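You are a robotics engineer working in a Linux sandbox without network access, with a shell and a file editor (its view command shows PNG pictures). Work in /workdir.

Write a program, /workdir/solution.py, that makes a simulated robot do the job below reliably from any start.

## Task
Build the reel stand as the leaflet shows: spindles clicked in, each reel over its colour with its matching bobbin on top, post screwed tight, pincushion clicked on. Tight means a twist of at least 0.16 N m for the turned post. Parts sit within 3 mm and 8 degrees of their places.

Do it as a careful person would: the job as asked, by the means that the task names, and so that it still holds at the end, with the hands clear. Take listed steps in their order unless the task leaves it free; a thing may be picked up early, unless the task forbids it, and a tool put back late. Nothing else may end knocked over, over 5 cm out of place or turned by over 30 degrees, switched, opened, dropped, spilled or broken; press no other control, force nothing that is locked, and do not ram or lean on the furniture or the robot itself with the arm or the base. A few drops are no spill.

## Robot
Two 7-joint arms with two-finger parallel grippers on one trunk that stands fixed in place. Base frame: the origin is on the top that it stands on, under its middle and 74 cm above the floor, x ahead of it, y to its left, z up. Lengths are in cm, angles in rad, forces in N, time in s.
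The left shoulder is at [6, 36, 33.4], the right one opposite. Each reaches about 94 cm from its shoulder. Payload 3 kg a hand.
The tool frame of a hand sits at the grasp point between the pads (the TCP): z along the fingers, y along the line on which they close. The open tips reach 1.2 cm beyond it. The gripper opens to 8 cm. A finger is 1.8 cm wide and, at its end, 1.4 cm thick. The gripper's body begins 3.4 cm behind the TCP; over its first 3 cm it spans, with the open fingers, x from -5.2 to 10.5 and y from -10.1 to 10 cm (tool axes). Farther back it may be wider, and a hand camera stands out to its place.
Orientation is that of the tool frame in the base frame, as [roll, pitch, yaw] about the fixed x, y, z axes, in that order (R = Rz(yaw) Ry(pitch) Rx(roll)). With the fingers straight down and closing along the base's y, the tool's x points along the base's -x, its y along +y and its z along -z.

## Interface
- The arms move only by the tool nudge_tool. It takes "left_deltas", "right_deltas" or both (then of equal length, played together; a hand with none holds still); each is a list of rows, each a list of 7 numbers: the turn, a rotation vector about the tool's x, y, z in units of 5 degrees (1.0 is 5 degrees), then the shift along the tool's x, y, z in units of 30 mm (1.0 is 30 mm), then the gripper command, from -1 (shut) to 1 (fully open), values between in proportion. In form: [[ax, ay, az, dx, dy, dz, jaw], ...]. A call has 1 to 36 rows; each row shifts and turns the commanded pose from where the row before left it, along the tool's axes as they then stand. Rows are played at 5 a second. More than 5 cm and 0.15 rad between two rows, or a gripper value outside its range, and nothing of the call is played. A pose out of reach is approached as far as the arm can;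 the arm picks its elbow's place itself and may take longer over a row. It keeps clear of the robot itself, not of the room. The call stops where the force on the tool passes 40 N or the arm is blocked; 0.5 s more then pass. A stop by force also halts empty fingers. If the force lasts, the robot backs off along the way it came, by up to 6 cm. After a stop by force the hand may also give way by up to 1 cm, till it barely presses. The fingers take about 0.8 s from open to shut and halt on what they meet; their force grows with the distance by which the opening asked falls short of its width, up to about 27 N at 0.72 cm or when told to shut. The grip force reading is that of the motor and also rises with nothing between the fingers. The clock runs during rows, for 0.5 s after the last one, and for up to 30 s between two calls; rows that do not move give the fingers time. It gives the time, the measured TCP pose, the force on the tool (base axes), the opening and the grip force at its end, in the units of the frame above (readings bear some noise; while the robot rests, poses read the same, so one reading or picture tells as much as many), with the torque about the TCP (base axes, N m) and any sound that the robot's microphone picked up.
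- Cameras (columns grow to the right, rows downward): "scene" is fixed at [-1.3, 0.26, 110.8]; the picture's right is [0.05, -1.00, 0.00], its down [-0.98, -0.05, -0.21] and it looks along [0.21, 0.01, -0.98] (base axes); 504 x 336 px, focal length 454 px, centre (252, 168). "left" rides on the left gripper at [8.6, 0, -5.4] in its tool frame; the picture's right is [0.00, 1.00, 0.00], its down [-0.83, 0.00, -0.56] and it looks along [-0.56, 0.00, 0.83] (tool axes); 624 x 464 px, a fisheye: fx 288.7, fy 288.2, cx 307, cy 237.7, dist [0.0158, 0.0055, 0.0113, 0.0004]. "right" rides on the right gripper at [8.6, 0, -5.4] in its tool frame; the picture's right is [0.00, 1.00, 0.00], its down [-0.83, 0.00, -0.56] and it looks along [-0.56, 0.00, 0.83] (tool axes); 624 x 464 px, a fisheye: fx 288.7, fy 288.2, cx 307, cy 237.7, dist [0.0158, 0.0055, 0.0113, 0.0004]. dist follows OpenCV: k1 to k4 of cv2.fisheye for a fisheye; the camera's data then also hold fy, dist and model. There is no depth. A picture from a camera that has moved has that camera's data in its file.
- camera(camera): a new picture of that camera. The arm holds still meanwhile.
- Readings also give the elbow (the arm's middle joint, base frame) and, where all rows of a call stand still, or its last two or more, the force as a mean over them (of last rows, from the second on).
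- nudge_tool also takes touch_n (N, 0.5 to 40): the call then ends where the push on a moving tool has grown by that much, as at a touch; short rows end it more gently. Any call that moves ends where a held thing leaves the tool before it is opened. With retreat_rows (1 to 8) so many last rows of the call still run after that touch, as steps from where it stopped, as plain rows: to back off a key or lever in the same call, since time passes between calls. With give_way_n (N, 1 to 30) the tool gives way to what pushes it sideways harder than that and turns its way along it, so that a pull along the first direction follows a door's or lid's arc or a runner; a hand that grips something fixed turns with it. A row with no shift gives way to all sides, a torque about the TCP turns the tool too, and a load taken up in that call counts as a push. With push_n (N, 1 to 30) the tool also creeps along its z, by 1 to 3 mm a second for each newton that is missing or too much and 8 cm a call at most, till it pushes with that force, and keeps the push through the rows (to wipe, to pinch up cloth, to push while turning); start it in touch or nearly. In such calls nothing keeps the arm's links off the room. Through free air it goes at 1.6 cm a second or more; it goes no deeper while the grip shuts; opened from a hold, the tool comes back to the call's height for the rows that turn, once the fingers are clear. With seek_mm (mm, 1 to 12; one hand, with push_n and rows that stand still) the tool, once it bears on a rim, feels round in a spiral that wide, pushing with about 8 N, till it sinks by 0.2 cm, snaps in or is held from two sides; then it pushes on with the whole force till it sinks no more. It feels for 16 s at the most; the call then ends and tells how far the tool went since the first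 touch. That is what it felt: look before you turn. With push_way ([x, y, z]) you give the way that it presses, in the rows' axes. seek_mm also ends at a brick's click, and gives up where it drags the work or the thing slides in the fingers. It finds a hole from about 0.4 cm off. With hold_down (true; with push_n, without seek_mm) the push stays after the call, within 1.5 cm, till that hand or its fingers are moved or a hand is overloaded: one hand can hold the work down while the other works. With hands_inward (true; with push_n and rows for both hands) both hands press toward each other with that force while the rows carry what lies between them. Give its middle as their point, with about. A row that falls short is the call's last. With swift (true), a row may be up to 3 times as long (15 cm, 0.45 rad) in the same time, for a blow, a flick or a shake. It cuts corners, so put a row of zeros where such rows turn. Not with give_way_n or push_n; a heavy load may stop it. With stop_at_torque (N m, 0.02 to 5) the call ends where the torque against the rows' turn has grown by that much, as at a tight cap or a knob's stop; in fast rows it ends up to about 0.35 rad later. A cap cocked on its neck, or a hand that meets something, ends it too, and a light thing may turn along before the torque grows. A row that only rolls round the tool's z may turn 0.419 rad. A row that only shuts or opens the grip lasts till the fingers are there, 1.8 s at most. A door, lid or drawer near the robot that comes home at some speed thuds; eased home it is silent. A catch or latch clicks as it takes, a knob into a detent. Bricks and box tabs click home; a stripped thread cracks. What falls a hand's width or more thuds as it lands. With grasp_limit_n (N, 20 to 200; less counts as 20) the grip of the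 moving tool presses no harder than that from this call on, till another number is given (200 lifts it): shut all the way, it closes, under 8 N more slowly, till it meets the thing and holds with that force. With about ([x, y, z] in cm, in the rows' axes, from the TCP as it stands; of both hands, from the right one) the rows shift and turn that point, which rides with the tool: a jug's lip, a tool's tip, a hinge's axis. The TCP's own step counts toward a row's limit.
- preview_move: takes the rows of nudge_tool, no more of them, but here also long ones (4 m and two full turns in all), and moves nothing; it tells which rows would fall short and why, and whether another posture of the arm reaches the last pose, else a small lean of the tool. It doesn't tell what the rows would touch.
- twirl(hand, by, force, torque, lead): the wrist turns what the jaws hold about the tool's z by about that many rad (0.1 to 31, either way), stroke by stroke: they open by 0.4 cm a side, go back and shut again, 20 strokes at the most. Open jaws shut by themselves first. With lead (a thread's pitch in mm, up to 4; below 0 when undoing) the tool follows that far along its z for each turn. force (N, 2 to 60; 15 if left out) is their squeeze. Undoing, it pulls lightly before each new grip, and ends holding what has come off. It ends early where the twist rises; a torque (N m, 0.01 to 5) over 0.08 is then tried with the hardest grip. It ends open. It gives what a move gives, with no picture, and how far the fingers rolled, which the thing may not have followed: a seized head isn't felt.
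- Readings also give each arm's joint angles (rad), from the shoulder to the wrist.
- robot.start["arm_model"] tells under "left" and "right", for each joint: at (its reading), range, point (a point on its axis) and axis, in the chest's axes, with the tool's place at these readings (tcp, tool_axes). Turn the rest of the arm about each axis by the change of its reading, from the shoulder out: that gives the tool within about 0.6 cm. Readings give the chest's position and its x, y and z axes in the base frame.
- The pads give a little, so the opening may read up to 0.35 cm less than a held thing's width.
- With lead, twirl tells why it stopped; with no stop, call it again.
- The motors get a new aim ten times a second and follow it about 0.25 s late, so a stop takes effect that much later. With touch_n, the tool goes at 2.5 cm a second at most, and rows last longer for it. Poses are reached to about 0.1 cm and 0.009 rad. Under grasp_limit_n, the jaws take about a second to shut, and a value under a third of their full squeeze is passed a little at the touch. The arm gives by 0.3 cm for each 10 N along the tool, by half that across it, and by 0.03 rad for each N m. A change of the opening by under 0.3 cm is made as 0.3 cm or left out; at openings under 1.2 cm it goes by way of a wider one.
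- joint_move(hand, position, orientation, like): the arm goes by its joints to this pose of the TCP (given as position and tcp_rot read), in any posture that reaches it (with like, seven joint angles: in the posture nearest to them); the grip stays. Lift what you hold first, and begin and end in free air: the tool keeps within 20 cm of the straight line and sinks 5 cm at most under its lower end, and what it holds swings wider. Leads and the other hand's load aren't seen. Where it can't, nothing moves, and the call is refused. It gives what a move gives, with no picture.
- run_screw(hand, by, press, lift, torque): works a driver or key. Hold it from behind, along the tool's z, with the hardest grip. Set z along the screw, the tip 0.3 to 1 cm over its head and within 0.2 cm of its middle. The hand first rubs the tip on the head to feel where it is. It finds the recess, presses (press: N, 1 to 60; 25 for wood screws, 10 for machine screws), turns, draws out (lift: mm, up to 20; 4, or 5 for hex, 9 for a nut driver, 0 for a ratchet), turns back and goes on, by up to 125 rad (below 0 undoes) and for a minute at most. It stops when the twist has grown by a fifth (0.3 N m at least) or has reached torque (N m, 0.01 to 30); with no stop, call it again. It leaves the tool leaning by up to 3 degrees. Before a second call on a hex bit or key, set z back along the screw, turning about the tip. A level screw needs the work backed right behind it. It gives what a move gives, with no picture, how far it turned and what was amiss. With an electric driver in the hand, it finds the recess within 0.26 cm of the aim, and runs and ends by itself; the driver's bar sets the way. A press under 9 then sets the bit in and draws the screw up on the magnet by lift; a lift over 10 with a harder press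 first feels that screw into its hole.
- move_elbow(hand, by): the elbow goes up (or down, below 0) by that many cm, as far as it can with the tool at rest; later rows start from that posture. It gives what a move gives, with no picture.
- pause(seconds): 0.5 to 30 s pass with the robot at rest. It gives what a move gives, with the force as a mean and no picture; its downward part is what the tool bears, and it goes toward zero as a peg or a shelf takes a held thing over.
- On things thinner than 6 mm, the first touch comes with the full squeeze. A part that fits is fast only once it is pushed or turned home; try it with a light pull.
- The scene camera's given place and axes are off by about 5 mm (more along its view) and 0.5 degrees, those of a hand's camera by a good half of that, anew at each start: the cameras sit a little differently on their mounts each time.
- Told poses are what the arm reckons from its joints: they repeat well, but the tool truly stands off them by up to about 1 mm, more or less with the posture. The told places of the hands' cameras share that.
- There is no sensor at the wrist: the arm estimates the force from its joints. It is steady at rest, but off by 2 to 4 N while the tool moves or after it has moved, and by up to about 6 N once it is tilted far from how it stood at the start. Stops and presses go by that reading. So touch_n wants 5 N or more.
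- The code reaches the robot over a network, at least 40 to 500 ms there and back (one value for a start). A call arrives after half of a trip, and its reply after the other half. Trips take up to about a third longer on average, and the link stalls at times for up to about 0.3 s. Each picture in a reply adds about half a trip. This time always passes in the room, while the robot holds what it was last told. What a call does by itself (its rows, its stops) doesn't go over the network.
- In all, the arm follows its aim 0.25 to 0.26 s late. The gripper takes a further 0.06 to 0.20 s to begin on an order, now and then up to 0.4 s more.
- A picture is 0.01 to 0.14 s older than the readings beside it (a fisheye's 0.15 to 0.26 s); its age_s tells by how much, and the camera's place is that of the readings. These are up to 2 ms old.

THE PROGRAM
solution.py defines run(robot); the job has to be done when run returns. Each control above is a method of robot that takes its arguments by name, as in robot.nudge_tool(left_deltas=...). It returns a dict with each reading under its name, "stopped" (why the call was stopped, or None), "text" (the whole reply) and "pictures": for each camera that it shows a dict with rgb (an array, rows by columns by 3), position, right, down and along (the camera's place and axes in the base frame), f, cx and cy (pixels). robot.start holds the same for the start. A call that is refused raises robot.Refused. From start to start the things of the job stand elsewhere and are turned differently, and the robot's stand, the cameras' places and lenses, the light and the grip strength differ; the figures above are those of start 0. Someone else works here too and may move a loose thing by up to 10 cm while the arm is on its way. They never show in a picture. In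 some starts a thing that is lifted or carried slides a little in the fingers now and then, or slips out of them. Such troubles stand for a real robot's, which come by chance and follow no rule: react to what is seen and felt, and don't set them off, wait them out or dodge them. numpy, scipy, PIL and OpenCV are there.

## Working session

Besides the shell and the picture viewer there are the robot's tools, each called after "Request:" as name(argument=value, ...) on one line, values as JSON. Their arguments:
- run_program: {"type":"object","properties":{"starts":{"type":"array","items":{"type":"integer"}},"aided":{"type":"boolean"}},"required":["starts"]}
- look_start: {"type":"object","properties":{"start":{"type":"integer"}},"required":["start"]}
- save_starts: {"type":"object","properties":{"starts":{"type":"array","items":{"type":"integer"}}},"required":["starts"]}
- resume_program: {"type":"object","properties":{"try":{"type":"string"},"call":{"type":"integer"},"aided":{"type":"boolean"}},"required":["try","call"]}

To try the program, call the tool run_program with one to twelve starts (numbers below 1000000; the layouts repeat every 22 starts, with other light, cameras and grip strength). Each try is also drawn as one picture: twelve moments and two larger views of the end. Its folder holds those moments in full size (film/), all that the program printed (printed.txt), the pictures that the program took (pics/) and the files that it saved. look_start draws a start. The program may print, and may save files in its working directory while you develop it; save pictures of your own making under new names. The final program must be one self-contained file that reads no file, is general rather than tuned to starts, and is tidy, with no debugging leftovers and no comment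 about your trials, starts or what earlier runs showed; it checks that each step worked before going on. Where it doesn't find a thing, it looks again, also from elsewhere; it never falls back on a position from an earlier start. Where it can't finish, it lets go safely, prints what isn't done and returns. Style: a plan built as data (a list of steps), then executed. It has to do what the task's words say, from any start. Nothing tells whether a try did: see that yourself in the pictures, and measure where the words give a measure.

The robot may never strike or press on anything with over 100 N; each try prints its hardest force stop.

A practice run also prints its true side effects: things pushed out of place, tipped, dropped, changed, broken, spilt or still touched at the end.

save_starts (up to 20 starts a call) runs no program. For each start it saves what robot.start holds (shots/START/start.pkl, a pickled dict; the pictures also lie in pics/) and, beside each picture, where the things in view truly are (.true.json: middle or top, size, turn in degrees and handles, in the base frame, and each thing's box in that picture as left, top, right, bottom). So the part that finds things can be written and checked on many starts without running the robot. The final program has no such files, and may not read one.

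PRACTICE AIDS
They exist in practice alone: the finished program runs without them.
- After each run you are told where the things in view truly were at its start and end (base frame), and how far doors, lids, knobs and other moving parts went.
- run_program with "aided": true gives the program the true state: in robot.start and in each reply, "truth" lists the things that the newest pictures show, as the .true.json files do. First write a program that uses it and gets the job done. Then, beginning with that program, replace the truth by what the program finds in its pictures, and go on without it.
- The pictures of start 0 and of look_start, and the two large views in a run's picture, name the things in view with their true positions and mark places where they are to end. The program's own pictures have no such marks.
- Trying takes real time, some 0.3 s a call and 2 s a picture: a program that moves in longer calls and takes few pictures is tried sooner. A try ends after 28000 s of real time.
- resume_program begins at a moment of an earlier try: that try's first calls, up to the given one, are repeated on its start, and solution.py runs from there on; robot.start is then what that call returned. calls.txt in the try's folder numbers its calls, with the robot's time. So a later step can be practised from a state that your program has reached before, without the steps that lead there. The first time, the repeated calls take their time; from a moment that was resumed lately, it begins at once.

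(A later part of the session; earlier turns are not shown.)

Request:
run_program(starts=[45,47,49,50,51,28,56,57,58,59,60,61], aided=true)

```text
start 45: the program ran to its end; ended at 1190 s after 792 calls; force stops 0; side effects: none; picture: runs/033_start45/film.png
truly, at the start (base frame, cm): stepped base middle [22.0, -3.3, 2.4], turned -92.0 degrees; red reel middle [28.6, 24.0, 2.3], turned 164.0 degrees; yellow bobbin middle [31.8, -35.9, 0.6], turned -148.0 degrees; green reel middle [22.4, 31.5, 2.3], turned -172.0 degrees; blue reel middle [37.0, 19.2, 2.3], turned -148.0 degrees; blue bobbin middle [32.7, -13.2, 0.6], turned -154.0 degrees; purple reel middle [35.4, 12.9, 2.3], turned -180.0 degrees; purple bobbin middle [28.1, -28.9, 0.6], turned -152.0 degrees; pink reel middle [17.8, 23.6, 2.3], turned 172.0 degrees; pink bobbin middle [37.6, -7.6, 0.6], turned 168.0 degrees; spindle middle [33.4, -18.1, 5.4], turned -179.0 degrees; spindle middle [33.5, -22.3, 5.4], turned -179.0 degrees; spindle middle [33.6, -26.5, 5.4], turned -179.0 degrees; spindle middle [37.6, -18.0, 5.4], turned -179.0 degrees; spindle middle [37.7, -22.2, 5.4], turned -179.0 degrees; spindle middle [37.8, -26.4, 5.4], turned -179.0 degrees
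truly, at the end (base frame, cm): stepped base middle [22.0, -3.2, 2.4], turned -91.0 degrees; red reel middle [25.2, 6.9, 8.3], turned 155.0 degrees; red bobbin middle [25.2, 6.9, 11.1], turned -129.0 degrees; yellow reel middle [25.0, 1.0, 8.3], turned 161.0 degrees; yellow bobbin middle [25.1, 0.9, 11.1], turned -140.0 degrees; green reel middle [25.0, -5.0, 8.3], turned 123.0 degrees; green bobbin middle [24.9, -5.1, 11.1], turned 159.0 degrees; blue reel middle [19.3, 7.1, 5.9], turned -35.0 degrees; blue bobbin middle [19.2, 7.1, 8.7], turned 118.0 degrees; purple reel middle [19.2, 1.1, 5.9], turned -62.0 degrees; purple bobbin middle [19.1, 1.1, 8.7], turned 159.0 degrees; pink reel middle [18.9, -4.9, 5.9], turned -177.0 degrees; pink bobbin middle [18.9, -4.9, 8.7], turned 38.0 degrees; spindle middle [25.3, 7.0, 8.2], turned -176.0 degrees; spindle middle [25.1, 1.0, 8.2], turned -177.0 degrees; spindle middle [25.0, -5.0, 8.2], turned -179.0 degrees
red bobbin on its spindle: the red bobbin is not in the fingers
The reel stand is built.

start 47: the program ran to its end; ended at 1394 s after 879 calls; force stops 0; side effects: none; picture: runs/033_start47/film.png
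truly, at the start (base frame, cm): stepped base middle [26.2, -0.4, 2.4], turned -70.0 degrees; red reel middle [33.9, 24.4, 2.3], turned 159.0 degrees; red bobbin middle [23.5, -35.3, 0.6], turned -164.0 degrees; yellow reel middle [20.2, 21.2, 2.3], turned 174.0 degrees; yellow bobbin middle [23.5, -30.8, 0.6], turned -179.0 degrees; green bobbin middle [21.3, -20.9, 0.6], turned -154.0 degrees; blue reel middle [34.8, 32.4, 2.3], turned 169.0 degrees; blue bobbin middle [25.8, -18.2, 0.6], turned 160.0 degrees; purple reel middle [40.4, 13.3, 2.3], turned 161.0 degrees; purple bobbin middle [14.5, -23.9, 0.6], turned 169.0 degrees; pink reel middle [26.6, 23.0, 2.3], turned -178.0 degrees; pink bobbin middle [25.8, -25.0, 0.6], turned 151.0 degrees; spindle middle [37.2, -21.8, 5.4], turned 169.0 degrees; spindle middle [36.4, -26.0, 5.4], turned 169.0 degrees; spindle middle [35.6, -30.1, 5.4], turned 169.0 degrees; spindle middle [41.3, -22.6, 5.4], turned 169.0 degrees
truly, at the end (base frame, cm): stepped base middle [26.1, -0.5, 2.4], turned -70.0 degrees; red reel middle [25.5, 10.1, 8.3], turned 151.0 degrees; red bobbin middle [25.5, 10.1, 11.1], turned -107.0 degrees; yellow reel middle [27.5, 4.5, 8.3], turned 135.0 degrees; yellow bobbin middle [27.5, 4.5, 11.1], turned 116.0 degrees; green reel middle [29.5, -1.2, 8.3], turned 69.0 degrees; green bobbin middle [29.5, -1.2, 11.1], turned -132.0 degrees; blue reel middle [19.9, 8.1, 5.9], turned -134.0 degrees; blue bobbin middle [19.9, 8.1, 8.7], turned 125.0 degrees; purple reel middle [21.8, 2.5, 5.9], turned -124.0 degrees; purple bobbin middle [21.9, 2.5, 8.7], turned 169.0 degrees; pink reel middle [23.9, -3.1, 5.9], turned -101.0 degrees; pink bobbin middle [23.9, -3.1, 8.7], turned 154.0 degrees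; spindle middle [23.9, -3.1, 5.8], turned -158.0 degrees; spindle middle [21.9, 2.5, 5.8], turned -157.0 degrees; spindle middle [19.9, 8.2, 5.8], turned -157.0 degrees
yellow bobbin on its spindle: the yellow bobbin did not slip into place
yellow bobbin on its spindle: the yellow bobbin has shifted
The reel stand is built.

start 49: the program ran to its end; ended at 1175 s after 766 calls; force stops 0; side effects: none; picture: runs/033_start49/film.png
truly, at the start (base frame, cm): stepped base middle [32.4, 0.6, 2.4], turned -106.0 degrees; red reel middle [34.9, 27.5, 2.3], turned -168.0 degrees; red bobbin middle [18.8, -28.0, 0.6], turned -155.0 degrees; yellow reel middle [25.7, 19.2, 2.3], turned 153.0 degrees; yellow bobbin middle [26.2, -31.5, 0.6], turned 162.0 degrees; green reel middle [20.2, 26.7, 2.3], turned 168.0 degrees; green bobbin middle [11.8, -8.7, 0.6], turned -147.0 degrees; blue reel middle [26.5, 33.4, 2.3], turned -167.0 degrees; blue bobbin middle [18.9, -23.6, 0.6], turned -168.0 degrees; purple reel middle [31.2, 19.8, 2.3], turned 177.0 degrees; purple bobbin middle [16.1, -17.0, 0.6], turned -176.0 degrees; pink reel middle [15.1, 19.8, 2.3], turned -161.0 degrees; pink bobbin middle [27.3, -23.5, 0.6], turned -153.0 degrees; spindle middle [35.0, -22.7, 5.4], turned 177.0 degrees; spindle middle [34.7, -26.8, 5.4], turned 177.0 degrees; spindle middle [34.5, -31.0, 5.4], turned 177.0 degrees
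truly, at the end (base frame, cm): stepped base middle [32.4, 0.7, 2.4], turned -106.0 degrees; red reel middle [38.1, 9.6, 8.3], turned 170.0 degrees; red bobbin middle [38.1, 9.7, 11.1], turned 9.0 degrees; yellow reel middle [36.4, 4.0, 8.3], turned 96.0 degrees; yellow bobbin middle [36.4, 3.9, 11.1], turned -170.0 degrees; green reel middle [34.7, -1.7, 8.3], turned 145.0 degrees; green bobbin middle [34.7, -1.8, 11.1], turned -79.0 degrees; blue reel middle [32.4, 11.4, 5.9], turned -151.0 degrees; blue bobbin middle [32.4, 11.4, 8.7], turned -151.0 degrees; purple reel middle [30.8, 5.6, 5.9], turned -101.0 degrees; purple bobbin middle [30.7, 5.7, 8.7], turned -83.0 degrees; pink reel middle [29.1, -0.1, 5.9], turned -138.0 degrees; pink bobbin middle [29.0, -0.1, 8.7], turned 176.0 degrees; spindle middle [29.0, -0.1, 5.8], turned -148.0 degrees; spindle middle [30.7, 5.7, 5.8], turned -141.0 degrees; spindle middle [32.4, 11.4, 5.8], turned -133.0 degrees
The reel stand is built.

start 50: the program ran to its end; ended at 625 s after 894 calls; force stops 0; side effects: none; picture: runs/033_start50/film.png
truly, at the start (base frame, cm): stepped base middle [22.2, -0.6, 2.4], turned -64.0 degrees; red reel middle [32.6, 25.8, 2.3], turned 173.0 degrees; red bobbin middle [14.2, -28.1, 0.6], turned -157.0 degrees; yellow reel middle [12.3, 18.9, 2.3], turned 154.0 degrees; yellow bobbin middle [26.7, -34.7, 0.6], turned 165.0 degrees; green reel middle [21.9, 35.4, 2.3], turned 157.0 degrees; green bobbin middle [15.1, -19.8, 0.6], turned 149.0 degrees; blue reel middle [32.2, 35.5, 2.3], turned 149.0 degrees; blue bobbin middle [25.4, -27.5, 0.6], turned 147.0 degrees; purple reel middle [22.0, 20.0, 2.3], turned 157.0 degrees; purple bobbin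 middle [20.2, -29.8, 0.6], turned 162.0 degrees; pink reel middle [24.1, 29.0, 2.3], turned 163.0 degrees; pink bobbin middle [21.8, -18.8, 0.6], turned -170.0 degrees; spindle middle [31.8, -19.9, 5.4], turned -175.0 degrees; spindle middle [32.2, -24.1, 5.4], turned -175.0 degrees; spindle middle [32.5, -28.3, 5.4], turned -175.0 degrees
truly, at the end (base frame, cm): stepped base middle [22.1, -0.5, 2.4], turned -63.0 degrees; red reel middle [20.3, 10.0, 8.3], turned 171.0 degrees; red bobbin middle [14.2, -28.1, 0.6], turned -157.0 degrees; yellow reel middle [22.9, 4.6, 8.3], turned 33.0 degrees; yellow bobbin middle [22.9, 4.6, 11.1], turned 177.0 degrees; green reel middle [25.6, -0.8, 8.3], turned -97.0 degrees; green bobbin middle [25.6, -0.8, 11.1], turned 170.0 degrees; blue reel middle [32.2, 35.5, 2.3], turned 149.0 degrees; blue bobbin middle [25.4, -27.5, 0.6], turned 147.0 degrees; purple reel middle [22.0, 20.0, 2.3], turned 157.0 degrees; purple bobbin middle [20.2, -29.8, 0.6], turned 162.0 degrees; pink reel middle [24.1, 29.0, 2.3], turned 163.0 degrees; pink bobbin middle [21.8, -18.8, 0.6], turned -170.0 degrees; spindle middle [20.2, -3.4, 5.8], turned -158.0 degrees; spindle middle [17.6, 1.9, 5.8], turned -157.0 degrees; spindle middle [14.9, 7.3, 5.8], turned -166.0 degrees
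red bobbin on its spindle: no hand can get at the red bobbin
red bobbin on its spindle: no hand can get at the red bobbin
red bobbin on its spindle: no hand can get at the red bobbin
red bobbin on its spindle: no hand can get at the red bobbin
red bobbin on its spindle: no hand can get at the red bobbin
red bobbin on its spindle: no hand can get at the red bobbin
red bobbin on its spindle: no hand can get at the red bobbin
red bobbin on its spindle: no hand can get at the red bobbin
Not done: red bobbin on its spindle; pink reel on its spindle; purple reel on its spindle; blue reel on its spindle; pink bobbin on its spindle; purple bobbin on its spindle; blue bobbin on its spindle; post set on the stud; post screwed tight; pincushion clicked onto the post

start 51: the program ran to its end; ended at 2937 s after 6021 calls; force stops 0; side effects: none; picture: runs/033_start51/film.png
truly, at the start (base frame, cm): stepped base middle [30.2, 1.0, 2.4], turned -106.0 degrees; red reel middle [14.9, 12.7, 2.3], turned -177.0 degrees; yellow reel middle [16.8, 5.7, 2.3], turned -161.0 degrees; yellow bobbin middle [26.9, -35.4, 0.6], turned -159.0 degrees; green reel middle [22.0, 35.9, 2.3], turned -164.0 degrees; blue reel middle [30.3, 35.3, 2.3], turned 153.0 degrees; blue bobbin middle [28.2, -29.0, 0.6], turned 160.0 degrees; purple reel middle [24.2, 20.3, 2.3], turned -178.0 degrees; pink reel middle [21.1, 30.6, 2.3], turned -179.0 degrees; spindle middle [34.4, -22.0, 5.4], turned 176.0 degrees; spindle middle [34.1, -26.2, 5.4], turned 176.0 degrees; spindle middle [33.8, -30.4, 5.4], turned 176.0 degrees; spindle middle [38.6, -22.3, 5.4], turned 176.0 degrees; spindle middle [38.3, -26.5, 5.4], turned 176.0 degrees; spindle middle [38.0, -30.7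, 5.4], turned 176.0 degrees; turned post middle [34.0, 23.6, 3.5], turned -171.0 degrees
truly, at the end (base frame, cm): stepped base middle [30.2, 1.0, 2.4], turned -105.0 degrees; red reel middle [35.8, 10.1, 8.3], turned 152.0 degrees; red bobbin middle [35.8, 10.1, 11.1], turned -104.0 degrees; yellow reel middle [34.2, 4.4, 8.3], turned 173.0 degrees; yellow bobbin middle [34.2, 4.3, 11.1], turned -136.0 degrees; green reel middle [32.6, -1.5, 8.3], turned 56.0 degrees; green bobbin middle [32.6, -1.4, 11.1], turned -135.0 degrees; blue reel middle [30.0, 11.7, 5.9], turned 176.0 degrees; blue bobbin middle [28.2, -29.0, 0.6], turned 160.0 degrees; purple reel middle [28.4, 6.0, 5.9], turned -156.0 degrees; purple bobbin middle [16.3, -29.9, 0.6], turned 154.0 degrees; pink reel middle [26.8, 0.2, 5.9], turned 164.0 degrees; spindle middle [30.0, 11.7, 5.8], turned -139.0 degrees; spindle middle [32.6, -1.5, 8.2], turned -170.0 degrees; spindle middle [34.2, 4.3, 8.2], turned -169.0 degrees; spindle middle [35.8, 10.1, 8.2], turned -161.0 degrees
green reel on its spindle: there is no free spot for the green reel
green reel on its spindle: there is no free spot for the green reel
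green reel on its spindle: there is no free spot for the green reel
green reel on its spindle: there is no free spot for the green reel
green reel on its spindle: there is no free spot for the green reel
yellow bobbin on its spindle: the yellow bobbin is not where it was
purple bobbin on its spindle: the hand met something on its way to the purple bobbin
purple bobbin on its spindle: the left arm did not get where it was sent
purple bobbin on its spindle: the left arm did not get where it was sent
purple bobbin on its spindle: the left arm did not get where it was sent
purple bobbin on its spindle: the left arm did not get where it was sent
purple bobbin on its spindle: the left arm did not get where it was sent
purple bobbin on its spindle: the left arm did not get where it was sent
purple bobbin on its spindle: the left arm did not get where it was sent
hands clear: the left arm did not get where it was sent
hands clear: the left arm did not get where it was sent
hands clear: the left arm did not get where it was sent
hands clear: the left arm did not get where it was sent
hands clear: the left arm did not get where it was sent
hands clear: the left arm did not get where it was sent
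hands clear: the left arm did not get where it was sent
hands clear: the left arm did not get where it was sent
Not done: purple bobbin on its spindle; blue bobbin on its spindle; post set on the stud; post screwed tight; pincushion clicked onto the post; hands clear

start 28: the program ran to its end; ended at 914 s after 1820 calls; force stops 0; side effects: none; picture: runs/033_start28/film.png
truly, at the start (base frame, cm): stepped base middle [22.2, -0.6, 2.4], turned -64.0 degrees; red reel middle [32.6, 25.8, 2.3], turned 173.0 degrees; yellow reel middle [12.3, 18.9, 2.3], turned 154.0 degrees; yellow bobbin middle [26.7, -34.7, 0.6], turned 165.0 degrees; green reel middle [21.9, 35.4, 2.3], turned 157.0 degrees; blue reel middle [32.2, 35.5, 2.3], turned 149.0 degrees; blue bobbin middle [25.4, -27.5, 0.6], turned 147.0 degrees; purple reel middle [22.0, 20.0, 2.3], turned 157.0 degrees; purple bobbin middle [20.2, -29.8, 0.6], turned 162.0 degrees; pink reel middle [24.1, 29.0, 2.3], turned 163.0 degrees; pink bobbin middle [21.8, -18.8, 0.6], turned -170.0 degrees; spindle middle [31.8, -19.9, 5.4], turned -175.0 degrees; spindle middle [32.2, -24.1, 5.4], turned -175.0 degrees; spindle middle [32.5, -28.3, 5.4], turned -175.0 degrees; spindle middle [36.0, -19.6, 5.4], turned -175.0 degrees; spindle middle [36.4, -23.8, 5.4], turned -175.0 degrees
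truly, at the end (base frame, cm): stepped base middle [22.2, -0.6, 2.4], turned -64.0 degrees; red reel middle [20.4, 9.9, 8.3], turned -179.0 degrees; red bobbin middle [14.2, -28.1, 0.6], turned -157.0 degrees; yellow reel middle [23.0, 4.5, 8.3], turned 139.0 degrees; yellow bobbin middle [23.1, 4.6, 11.1], turned 169.0 degrees; green reel middle [25.7, -0.9, 8.3], turned 142.0 degrees; green bobbin middle [25.7, -0.8, 11.1], turned 167.0 degrees; blue reel middle [32.2, 35.5, 2.3], turned 149.0 degrees; blue bobbin middle [25.4, -27.5, 0.6], turned 147.0 degrees; purple reel middle [22.0, 20.0, 2.3], turned 157.0 degrees; purple bobbin middle [20.2, -29.8, 0.6], turned 162.0 degrees; pink reel middle [24.1, 29.0, 2.3], turned 163.0 degrees; pink bobbin middle [21.8, -18.8, 0.6], turned -170.0 degrees; spindle middle [20.3, -3.5, 5.8], turned -158.0 degrees; spindle middle [17.7, 1.9, 5.8], turned -158.0 degrees; spindle middle [15.0, 7.3, 5.8], turned -163.0 degrees
spindle clicked into the blue socket: the spindle is not in the fingers
red reel on its spindle: there is no free spot for the red reel
yellow bobbin on its spindle: the yellow bobbin is not where it was
red bobbin on its spindle: no hand can get at the red bobbin
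red bobbin on its spindle: no hand can get at the red bobbin
red bobbin on its spindle: no hand can get at the red bobbin
red bobbin on its spindle: no hand can get at the red bobbin
red bobbin on its spindle: no hand can get at the red bobbin
red bobbin on its spindle: no hand can get at the red bobbin
red bobbin on its spindle: no hand can get at the red bobbin
red bobbin on its spindle: no hand can get at the red bobbin
Not done: red bobbin on its spindle; pink reel on its spindle; purple reel on its spindle; blue reel on its spindle; pink bobbin on its spindle; purple bobbin on its spindle; blue bobbin on its spindle; post set on the stud; post screwed tight; pincushion clicked onto the post

start 56: the program ran to its end; ended at 1137 s after 844 calls; force stops 0; side effects: none; picture: runs/033_start56/film.png
truly, at the start (base frame, cm): stepped base middle [26.8, 0.3, 2.4], turned -105.0 degrees; red reel middle [27.7, 24.5, 2.3], turned 174.0 degrees; red bobbin middle [24.8, -36.9, 0.6], turned 156.0 degrees; yellow reel middle [9.8, 10.7, 2.3], turned -146.0 degrees; yellow bobbin middle [31.5, -33.8, 0.6], turned -150.0 degrees; green reel middle [20.7, 32.0, 2.3], turned -164.0 degrees; green bobbin middle [8.1, -15.3, 0.6], turned 151.0 degrees; blue reel middle [32.0, 36.1, 2.3], turned 150.0 degrees; blue bobbin middle [18.9, -20.2, 0.6], turned -156.0 degrees; purple reel middle [32.9, 20.1, 2.3], turned 175.0 degrees; purple bobbin middle [19.7, -29.9, 0.6], turned -169.0 degrees; pink reel middle [18.2, 18.9, 2.3], turned -166.0 degrees; pink bobbin middle [22.9, -18.8, 0.6], turned -176.0 degrees; spindle middle [30.0, -19.3, 5.4], turned -179.0 degrees; spindle middle [30.1, -23.5, 5.4], turned -179.0 degrees; spindle middle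 [30.2, -27.7, 5.4], turned -179.0 degrees
truly, at the end (base frame, cm): stepped base middle [26.8, 0.3, 2.4], turned -106.0 degrees; red reel middle [32.4, 9.3, 8.3], turned 159.0 degrees; red bobbin middle [32.4, 9.3, 11.1], turned -107.0 degrees; yellow reel middle [30.8, 3.6, 8.3], turned -151.0 degrees; yellow bobbin middle [30.8, 3.5, 11.1], turned -136.0 degrees; green reel middle [29.2, -2.3, 8.3], turned 83.0 degrees; green bobbin middle [29.2, -2.2, 11.1], turned -174.0 degrees; blue reel middle [26.6, 11.0, 5.9], turned 161.0 degrees; blue bobbin middle [26.6, 10.9, 8.7], turned -106.0 degrees; purple reel middle [25.1, 5.2, 5.9], turned -59.0 degrees; purple bobbin middle [25.0, 5.2, 8.7], turned -163.0 degrees; pink reel middle [23.5, -0.6, 5.9], turned -138.0 degrees; pink bobbin middle [23.4, -0.6, 8.7], turned 161.0 degrees; spindle middle [32.4, 9.4, 8.2], turned -163.0 degrees; spindle middle [30.8, 3.6, 8.2], turned -171.0 degrees; spindle middle [29.2, -2.2, 8.2], turned -179.0 degrees
The reel stand is built.

start 57: the program ran to its end; ended at 506 s after 460 calls; force stops 0; side effects: none; picture: runs/033_start57/film.png
truly, at the start (base frame, cm): stepped base middle [26.8, 0.2, 2.4], turned -90.0 degrees; red reel middle [32.3, 26.2, 2.3], turned -174.0 degrees; yellow reel middle [14.3, 19.7, 2.3], turned 160.0 degrees; yellow bobbin middle [25.9, -34.9, 0.6], turned 150.0 degrees; green reel middle [28.0, 37.8, 2.3], turned -170.0 degrees; blue reel middle [22.7, 31.4, 2.3], turned -173.0 degrees; blue bobbin middle [26.9, -25.8, 0.6], turned 168.0 degrees; purple reel middle [29.9, 17.8, 2.3], turned -179.0 degrees; pink reel middle [23.9, 21.0, 2.3], turned -160.0 degrees; spindle middle [31.8, -18.5,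 5.4], turned -176.0 degrees; spindle middle [32.0, -22.7, 5.4], turned -176.0 degrees; spindle middle [32.3, -26.9, 5.4], turned -176.0 degrees; spindle middle [36.0, -18.2, 5.4], turned -176.0 degrees; spindle middle [36.2, -22.4, 5.4], turned -176.0 degrees; spindle middle [36.5, -26.6, 5.4], turned -176.0 degrees; turned post middle [36.9, 19.4, 3.5], turned 169.0 degrees
truly, at the end (base frame, cm): stepped base middle [26.8, 0.2, 2.4], turned -89.0 degrees; red reel middle [32.3, 26.2, 2.3], turned -174.0 degrees; red bobbin middle [13.8, -18.4, 0.6], turned -156.0 degrees; yellow reel middle [26.8, 20.3, 1.6], turned 133.0 degrees; yellow bobbin middle [25.9, -34.9, 0.6], turned 150.0 degrees; green reel middle [29.8, -1.5, 8.3], turned 173.0 degrees; green bobbin middle [9.4, -13.1, 0.6], turned 160.0 degrees; blue reel middle [22.7, 31.4, 2.3], turned -173.0 degrees; blue bobbin middle [26.9, -25.8, 0.6], turned 168.0 degrees; purple reel middle [30.3, 17.9, 2.3], turned 176.0 degrees; purple bobbin middle [15.4, -27.6, 0.6], turned 141.0 degrees; pink reel middle [23.3, 21.4, 2.3], turned -162.0 degrees; pink bobbin middle [16.0, -11.9, 0.6], turned -159.0 degrees; spindle middle [23.8, -1.6, 5.8], turned -153.0 degrees; spindle middle [23.7, 4.4, 5.8], turned -153.0 degrees; spindle middle [23.7, 10.4, 5.8], turned -145.0 degrees
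yellow reel on its spindle: the yellow reel is not in the fingers
yellow reel on its spindle: no hand can get at the yellow reel
yellow reel on its spindle: no hand can get at the yellow reel
yellow reel on its spindle: no hand can get at the yellow reel
yellow reel on its spindle: no hand can get at the yellow reel
yellow reel on its spindle: no hand can get at the yellow reel
yellow reel on its spindle: no hand can get at the yellow reel
yellow reel on its spindle: no hand can get at the yellow reel
Not done: yellow reel on its spindle; red reel on its spindle; green bobbin on its spindle; yellow bobbin on its spindle; red bobbin on its spindle; pink reel on its spindle; purple reel on its spindle; blue reel on its spindle; pink bobbin on its spindle; purple bobbin on its spindle; blue bobbin on its spindle; post set on the stud; post screwed tight; pincushion clicked onto the post

start 58: the program ran to its end; ended at 1108 s after 745 calls; force stops 0; side effects: none; picture: runs/033_start58/film.png
truly, at the start (base frame, cm): stepped base middle [29.8, 0.8, 2.4], turned -92.0 degrees; red reel middle [38.7, 20.6, 2.3], turned -151.0 degrees; red bobbin middle [30.2, -36.1, 0.6], turned -154.0 degrees; yellow reel middle [18.7, 21.4, 2.3], turned 150.0 degrees; yellow bobbin middle [20.0, -21.3, 0.6], turned -148.0 degrees; green reel middle [19.4, 35.3, 2.3], turned -147.0 degrees; green bobbin middle [20.9, -16.6, 0.6], turned 160.0 degrees; blue reel middle [33.5, 28.3, 2.3], turned 166.0 degrees; blue bobbin middle [40.4, -15.5, 0.6], turned 147.0 degrees; purple reel middle [26.8, 19.0, 2.3], turned 174.0 degrees; purple bobbin middle [28.3, -25.6, 0.6], turned 176.0 degrees; pink reel middle [27.0, 26.7, 2.3], turned -155.0 degrees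; pink bobbin middle [33.1, -16.1, 0.6], turned -170.0 degrees; spindle middle [36.7, -22.3, 5.4], turned 169.0 degrees; spindle middle [35.9, -26.4, 5.4], turned 169.0 degrees; spindle middle [35.1, -30.5, 5.4], turned 169.0 degrees
truly, at the end (base frame, cm): stepped base middle [29.7, 0.9, 2.4], turned -92.0 degrees; red reel middle [33.1, 10.9, 8.3], turned -164.0 degrees; red bobbin middle [33.1, 10.9, 11.1], turned -121.0 degrees; yellow reel middle [32.9, 5.0, 8.3], turned 123.0 degrees; yellow bobbin middle [32.8, 4.9, 11.1], turned -120.0 degrees; green reel middle [32.6, -1.1, 8.3], turned 137.0 degrees; green bobbin middle [32.6, -1.0, 11.1], turned 178.0 degrees; blue reel middle [27.1, 11.2, 5.9], turned -123.0 degrees; blue bobbin middle [27.1, 11.2, 8.7], turned 122.0 degrees; purple reel middle [26.9, 5.2, 5.9], turned 96.0 degrees; purple bobbin middle [27.0, 5.2, 8.7], turned 123.0 degrees; pink reel middle [26.6, -0.7, 5.9], turned -84.0 degrees; pink bobbin middle [26.6, -0.7, 8.7], turned 160.0 degrees; spindle middle [26.7, -0.8, 5.8], turned -149.0 degrees; spindle middle [26.9, 5.2, 5.8], turned -149.0 degrees; spindle middle [27.1, 11.2, 5.8], turned -141.0 degrees
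The reel stand is built.

start 59: the program ran to its end; ended at 1301 s after 863 calls; force stops 0; side effects: none; picture: runs/033_start59/film.png
truly, at the start (base frame, cm): stepped base middle [30.8, -1.9, 2.4], turned -109.0 degrees; red reel middle [20.7, 17.4, 2.3], turned -166.0 degrees; red bobbin middle [19.9, -28.5, 0.6], turned 157.0 degrees; yellow reel middle [26.4, 17.0, 2.3], turned -149.0 degrees; yellow bobbin middle [18.4, -22.9, 0.6], turned -165.0 degrees; green reel middle [27.8, 34.9, 2.3], turned 174.0 degrees; green bobbin middle [22.5, -20.4, 0.6], turned 159.0 degrees; blue reel middle [33.5, 37.1, 2.3], turned 153.0 degrees; blue bobbin middle [30.6, -28.2, 0.6], turned -151.0 degrees; purple reel middle [35.1, 17.1, 2.3], turned 161.0 degrees; purple bobbin middle [14.2, -26.8, 0.6], turned -169.0 degrees; pink reel middle [17.7, 24.8, 2.3], turned -171.0 degrees; pink bobbin middle [25.4, -24.7, 0.6], turned 152.0 degrees; spindle middle [39.8, -21.3, 5.4], turned 165.0 degrees; spindle middle [38.7, -25.3, 5.4], turned 165.0 degrees; spindle middle [37.6, -29.4, 5.4], turned 165.0 degrees
truly, at the end (base frame, cm): stepped base middle [30.6, -2.1, 2.4], turned -110.0 degrees; red reel middle [36.9, 6.5, 8.3], turned 101.0 degrees; red bobbin middle [36.9, 6.5, 11.1], turned -125.0 degrees; yellow reel middle [34.8, 0.8, 8.3], turned 167.0 degrees; yellow bobbin middle [34.9, 0.9, 11.1], turned -119.0 degrees; green reel middle [32.4, -6.8, 7.7], turned 114.0 degrees; green bobbin middle [32.9, -4.7, 9.5], turned -31.0 degrees; blue reel middle [31.2, 8.6, 5.9], turned 173.0 degrees; blue bobbin middle [31.3, 8.5, 8.7], turned -86.0 degrees; purple reel middle [29.3, 2.9, 5.9], turned -89.0 degrees; purple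 bobbin middle [29.2, 2.9, 8.7], turned -120.0 degrees; pink reel middle [27.2, -2.8, 5.9], turned -119.0 degrees; pink bobbin middle [27.2, -2.7, 8.7], turned 109.0 degrees; spindle middle [36.9, 6.5, 8.2], turned -178.0 degrees; spindle middle [34.9, 0.9, 8.2], turned 175.0 degrees; spindle middle [32.9, -4.8, 8.2], turned 177.0 degrees
red reel on its spindle: the red reel is not in the fingers
The reel stand is built.

start 60: the program ran to its end; ended at 1537 s after 884 calls; force stops 0; side effects: none; picture: runs/033_start60/film.png
truly, at the start (base frame, cm): stepped base middle [30.6, 0.0, 2.4], turned -91.0 degrees; red reel middle [33.2, 24.2, 2.3], turned 165.0 degrees; red bobbin middle [37.7, -33.6, 0.6], turned 142.0 degrees; yellow reel middle [19.9, 21.0, 2.3], turned 167.0 degrees; yellow bobbin middle [26.9, -33.3, 0.6], turned -171.0 degrees; green reel middle [19.4, 35.3, 2.3], turned -154.0 degrees; blue reel middle [33.9, 33.2, 2.3], turned 178.0 degrees; blue bobbin middle [23.2, -17.5, 0.6], turned 162.0 degrees; purple reel middle [20.9, 9.9, 2.3], turned 174.0 degrees; purple bobbin middle [22.1, -26.1, 0.6], turned -142.0 degrees; pink reel middle [28.1, 19.2, 2.3], turned 174.0 degrees; pink bobbin middle [21.1, -7.2, 0.6], turned 173.0 degrees; spindle middle [37.8, -17.4, 5.4], turned 179.0 degrees; spindle middle [37.7, -21.6, 5.4], turned 179.0 degrees; spindle middle [37.6, -25.8, 5.4], turned 179.0 degrees; spindle middle [42.0, -17.5, 5.4], turned 179.0 degrees
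truly, at the end (base frame, cm): stepped base middle [30.6, -0.2, 2.4], turned -91.0 degrees; red reel middle [33.9, 9.8, 8.3], turned 151.0 degrees; red bobbin middle [33.9, 9.9, 11.1], turned 169.0 degrees; yellow reel middle [33.6, 3.9, 8.3], turned 147.0 degrees; yellow bobbin middle [33.7, 3.9, 11.1], turned -136.0 degrees; green reel middle [33.5, -2.1, 8.3], turned 155.0 degrees; green bobbin middle [33.6, -2.1, 11.1], turned 167.0 degrees; blue reel middle [27.9, 10.0, 5.9], turned -137.0 degrees; blue bobbin middle [27.8, 10.1, 8.7], turned -129.0 degrees; purple reel middle [27.7, 4.0, 5.9], turned -9.0 degrees; purple bobbin middle [27.8, 4.1, 8.7], turned 170.0 degrees; pink reel middle [27.5, -2.0, 5.9], turned -59.0 degrees; pink bobbin middle [27.6, -1.9, 8.7], turned -145.0 degrees; spindle middle [27.6, -1.9, 5.8], turned -153.0 degrees; spindle middle [27.7, 4.1, 5.8], turned -146.0 degrees; spindle middle [27.9, 10.1, 5.8], turned -145.0 degrees
green reel on its spindle: the hand met something on its way to the green reel
The reel stand is built.

start 61: the program ran to its end; ended at 1260 s after 794 calls; force stops 0; side effects: none; picture: runs/033_start61/film.png
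truly, at the start (base frame, cm): stepped base middle [31.9, -1.8, 2.4], turned -96.0 degrees; red reel middle [42.0, 26.7, 2.3], turned 178.0 degrees; red bobbin middle [18.7, -31.1, 0.6], turned -175.0 degrees; yellow reel middle [12.4, 10.0, 2.3], turned -180.0 degrees; yellow bobbin middle [24.0, -36.0, 0.6], turned -153.0 degrees; green reel middle [15.8, 27.0, 2.3], turned 169.0 degrees; green bobbin middle [19.4, -18.0, 0.6], turned 156.0 degrees; blue reel middle [29.6, 33.5, 2.3], turned -156.0 degrees; blue bobbin middle [29.1, -28.4, 0.6], turned -168.0 degrees; purple reel middle [30.6, 18.3, 2.3], turned 150.0 degrees; purple bobbin middle [24.0, -25.0, 0.6], turned -160.0 degrees; pink reel middle [23.7, 25.2, 2.3], turned 147.0 degrees; pink bobbin middle [20.9, -13.0, 0.6], turned 156.0 degrees; spindle middle [38.6, -21.4, 5.4], turned 179.0 degrees; spindle middle [38.5, -25.6, 5.4], turned 179.0 degrees; spindle middle [38.5, -29.8, 5.4], turned 179.0 degrees
truly, at the end (base frame, cm): stepped base middle [31.9, -1.8, 2.4], turned -96.0 degrees; red reel middle [36.0, 8.0, 8.3], turned 167.0 degrees; red bobbin middle [36.0, 8.1, 11.1], turned -128.0 degrees; yellow reel middle [35.4, 2.1, 8.3], turned 147.0 degrees; yellow bobbin middle [35.3, 2.1, 11.1], turned -126.0 degrees; green reel middle [34.7, -3.8, 8.3], turned 125.0 degrees; green bobbin middle [34.7, -3.8, 11.1], turned 179.0 degrees; blue reel middle [30.1, 8.7, 5.9], turned -133.0 degrees; blue bobbin middle [30.1, 8.7, 8.7], turned -113.0 degrees; purple reel middle [29.4, 2.8, 5.9], turned -177.0 degrees; purple bobbin middle [29.4, 2.8, 8.7], turned 147.0 degrees; pink reel middle [28.7, -3.2, 5.9], turned -146.0 degrees; pink bobbin middle [28.7, -3.2, 8.7], turned 172.0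 degrees; spindle middle [36.0, 8.1, 8.2], turned -163.0 degrees; spindle middle [35.4, 2.1, 8.2], turned -170.0 degrees; spindle middle [34.7, -3.8, 8.2], turned -178.0 degrees
pincushion clicked onto the post: something has come into the hand's way
pincushion clicked onto the post: something has come into the hand's way
pincushion clicked onto the post: something has come into the hand's way
pincushion clicked onto the post: something has come into the hand's way
pincushion clicked onto the post: something has come into the hand's way
pincushion clicked onto the post: something has come into the hand's way
pincushion clicked onto the post: something has come into the hand's way
pincushion clicked onto the post: something has come into the hand's way
Not done: pincushion clicked onto the post
```

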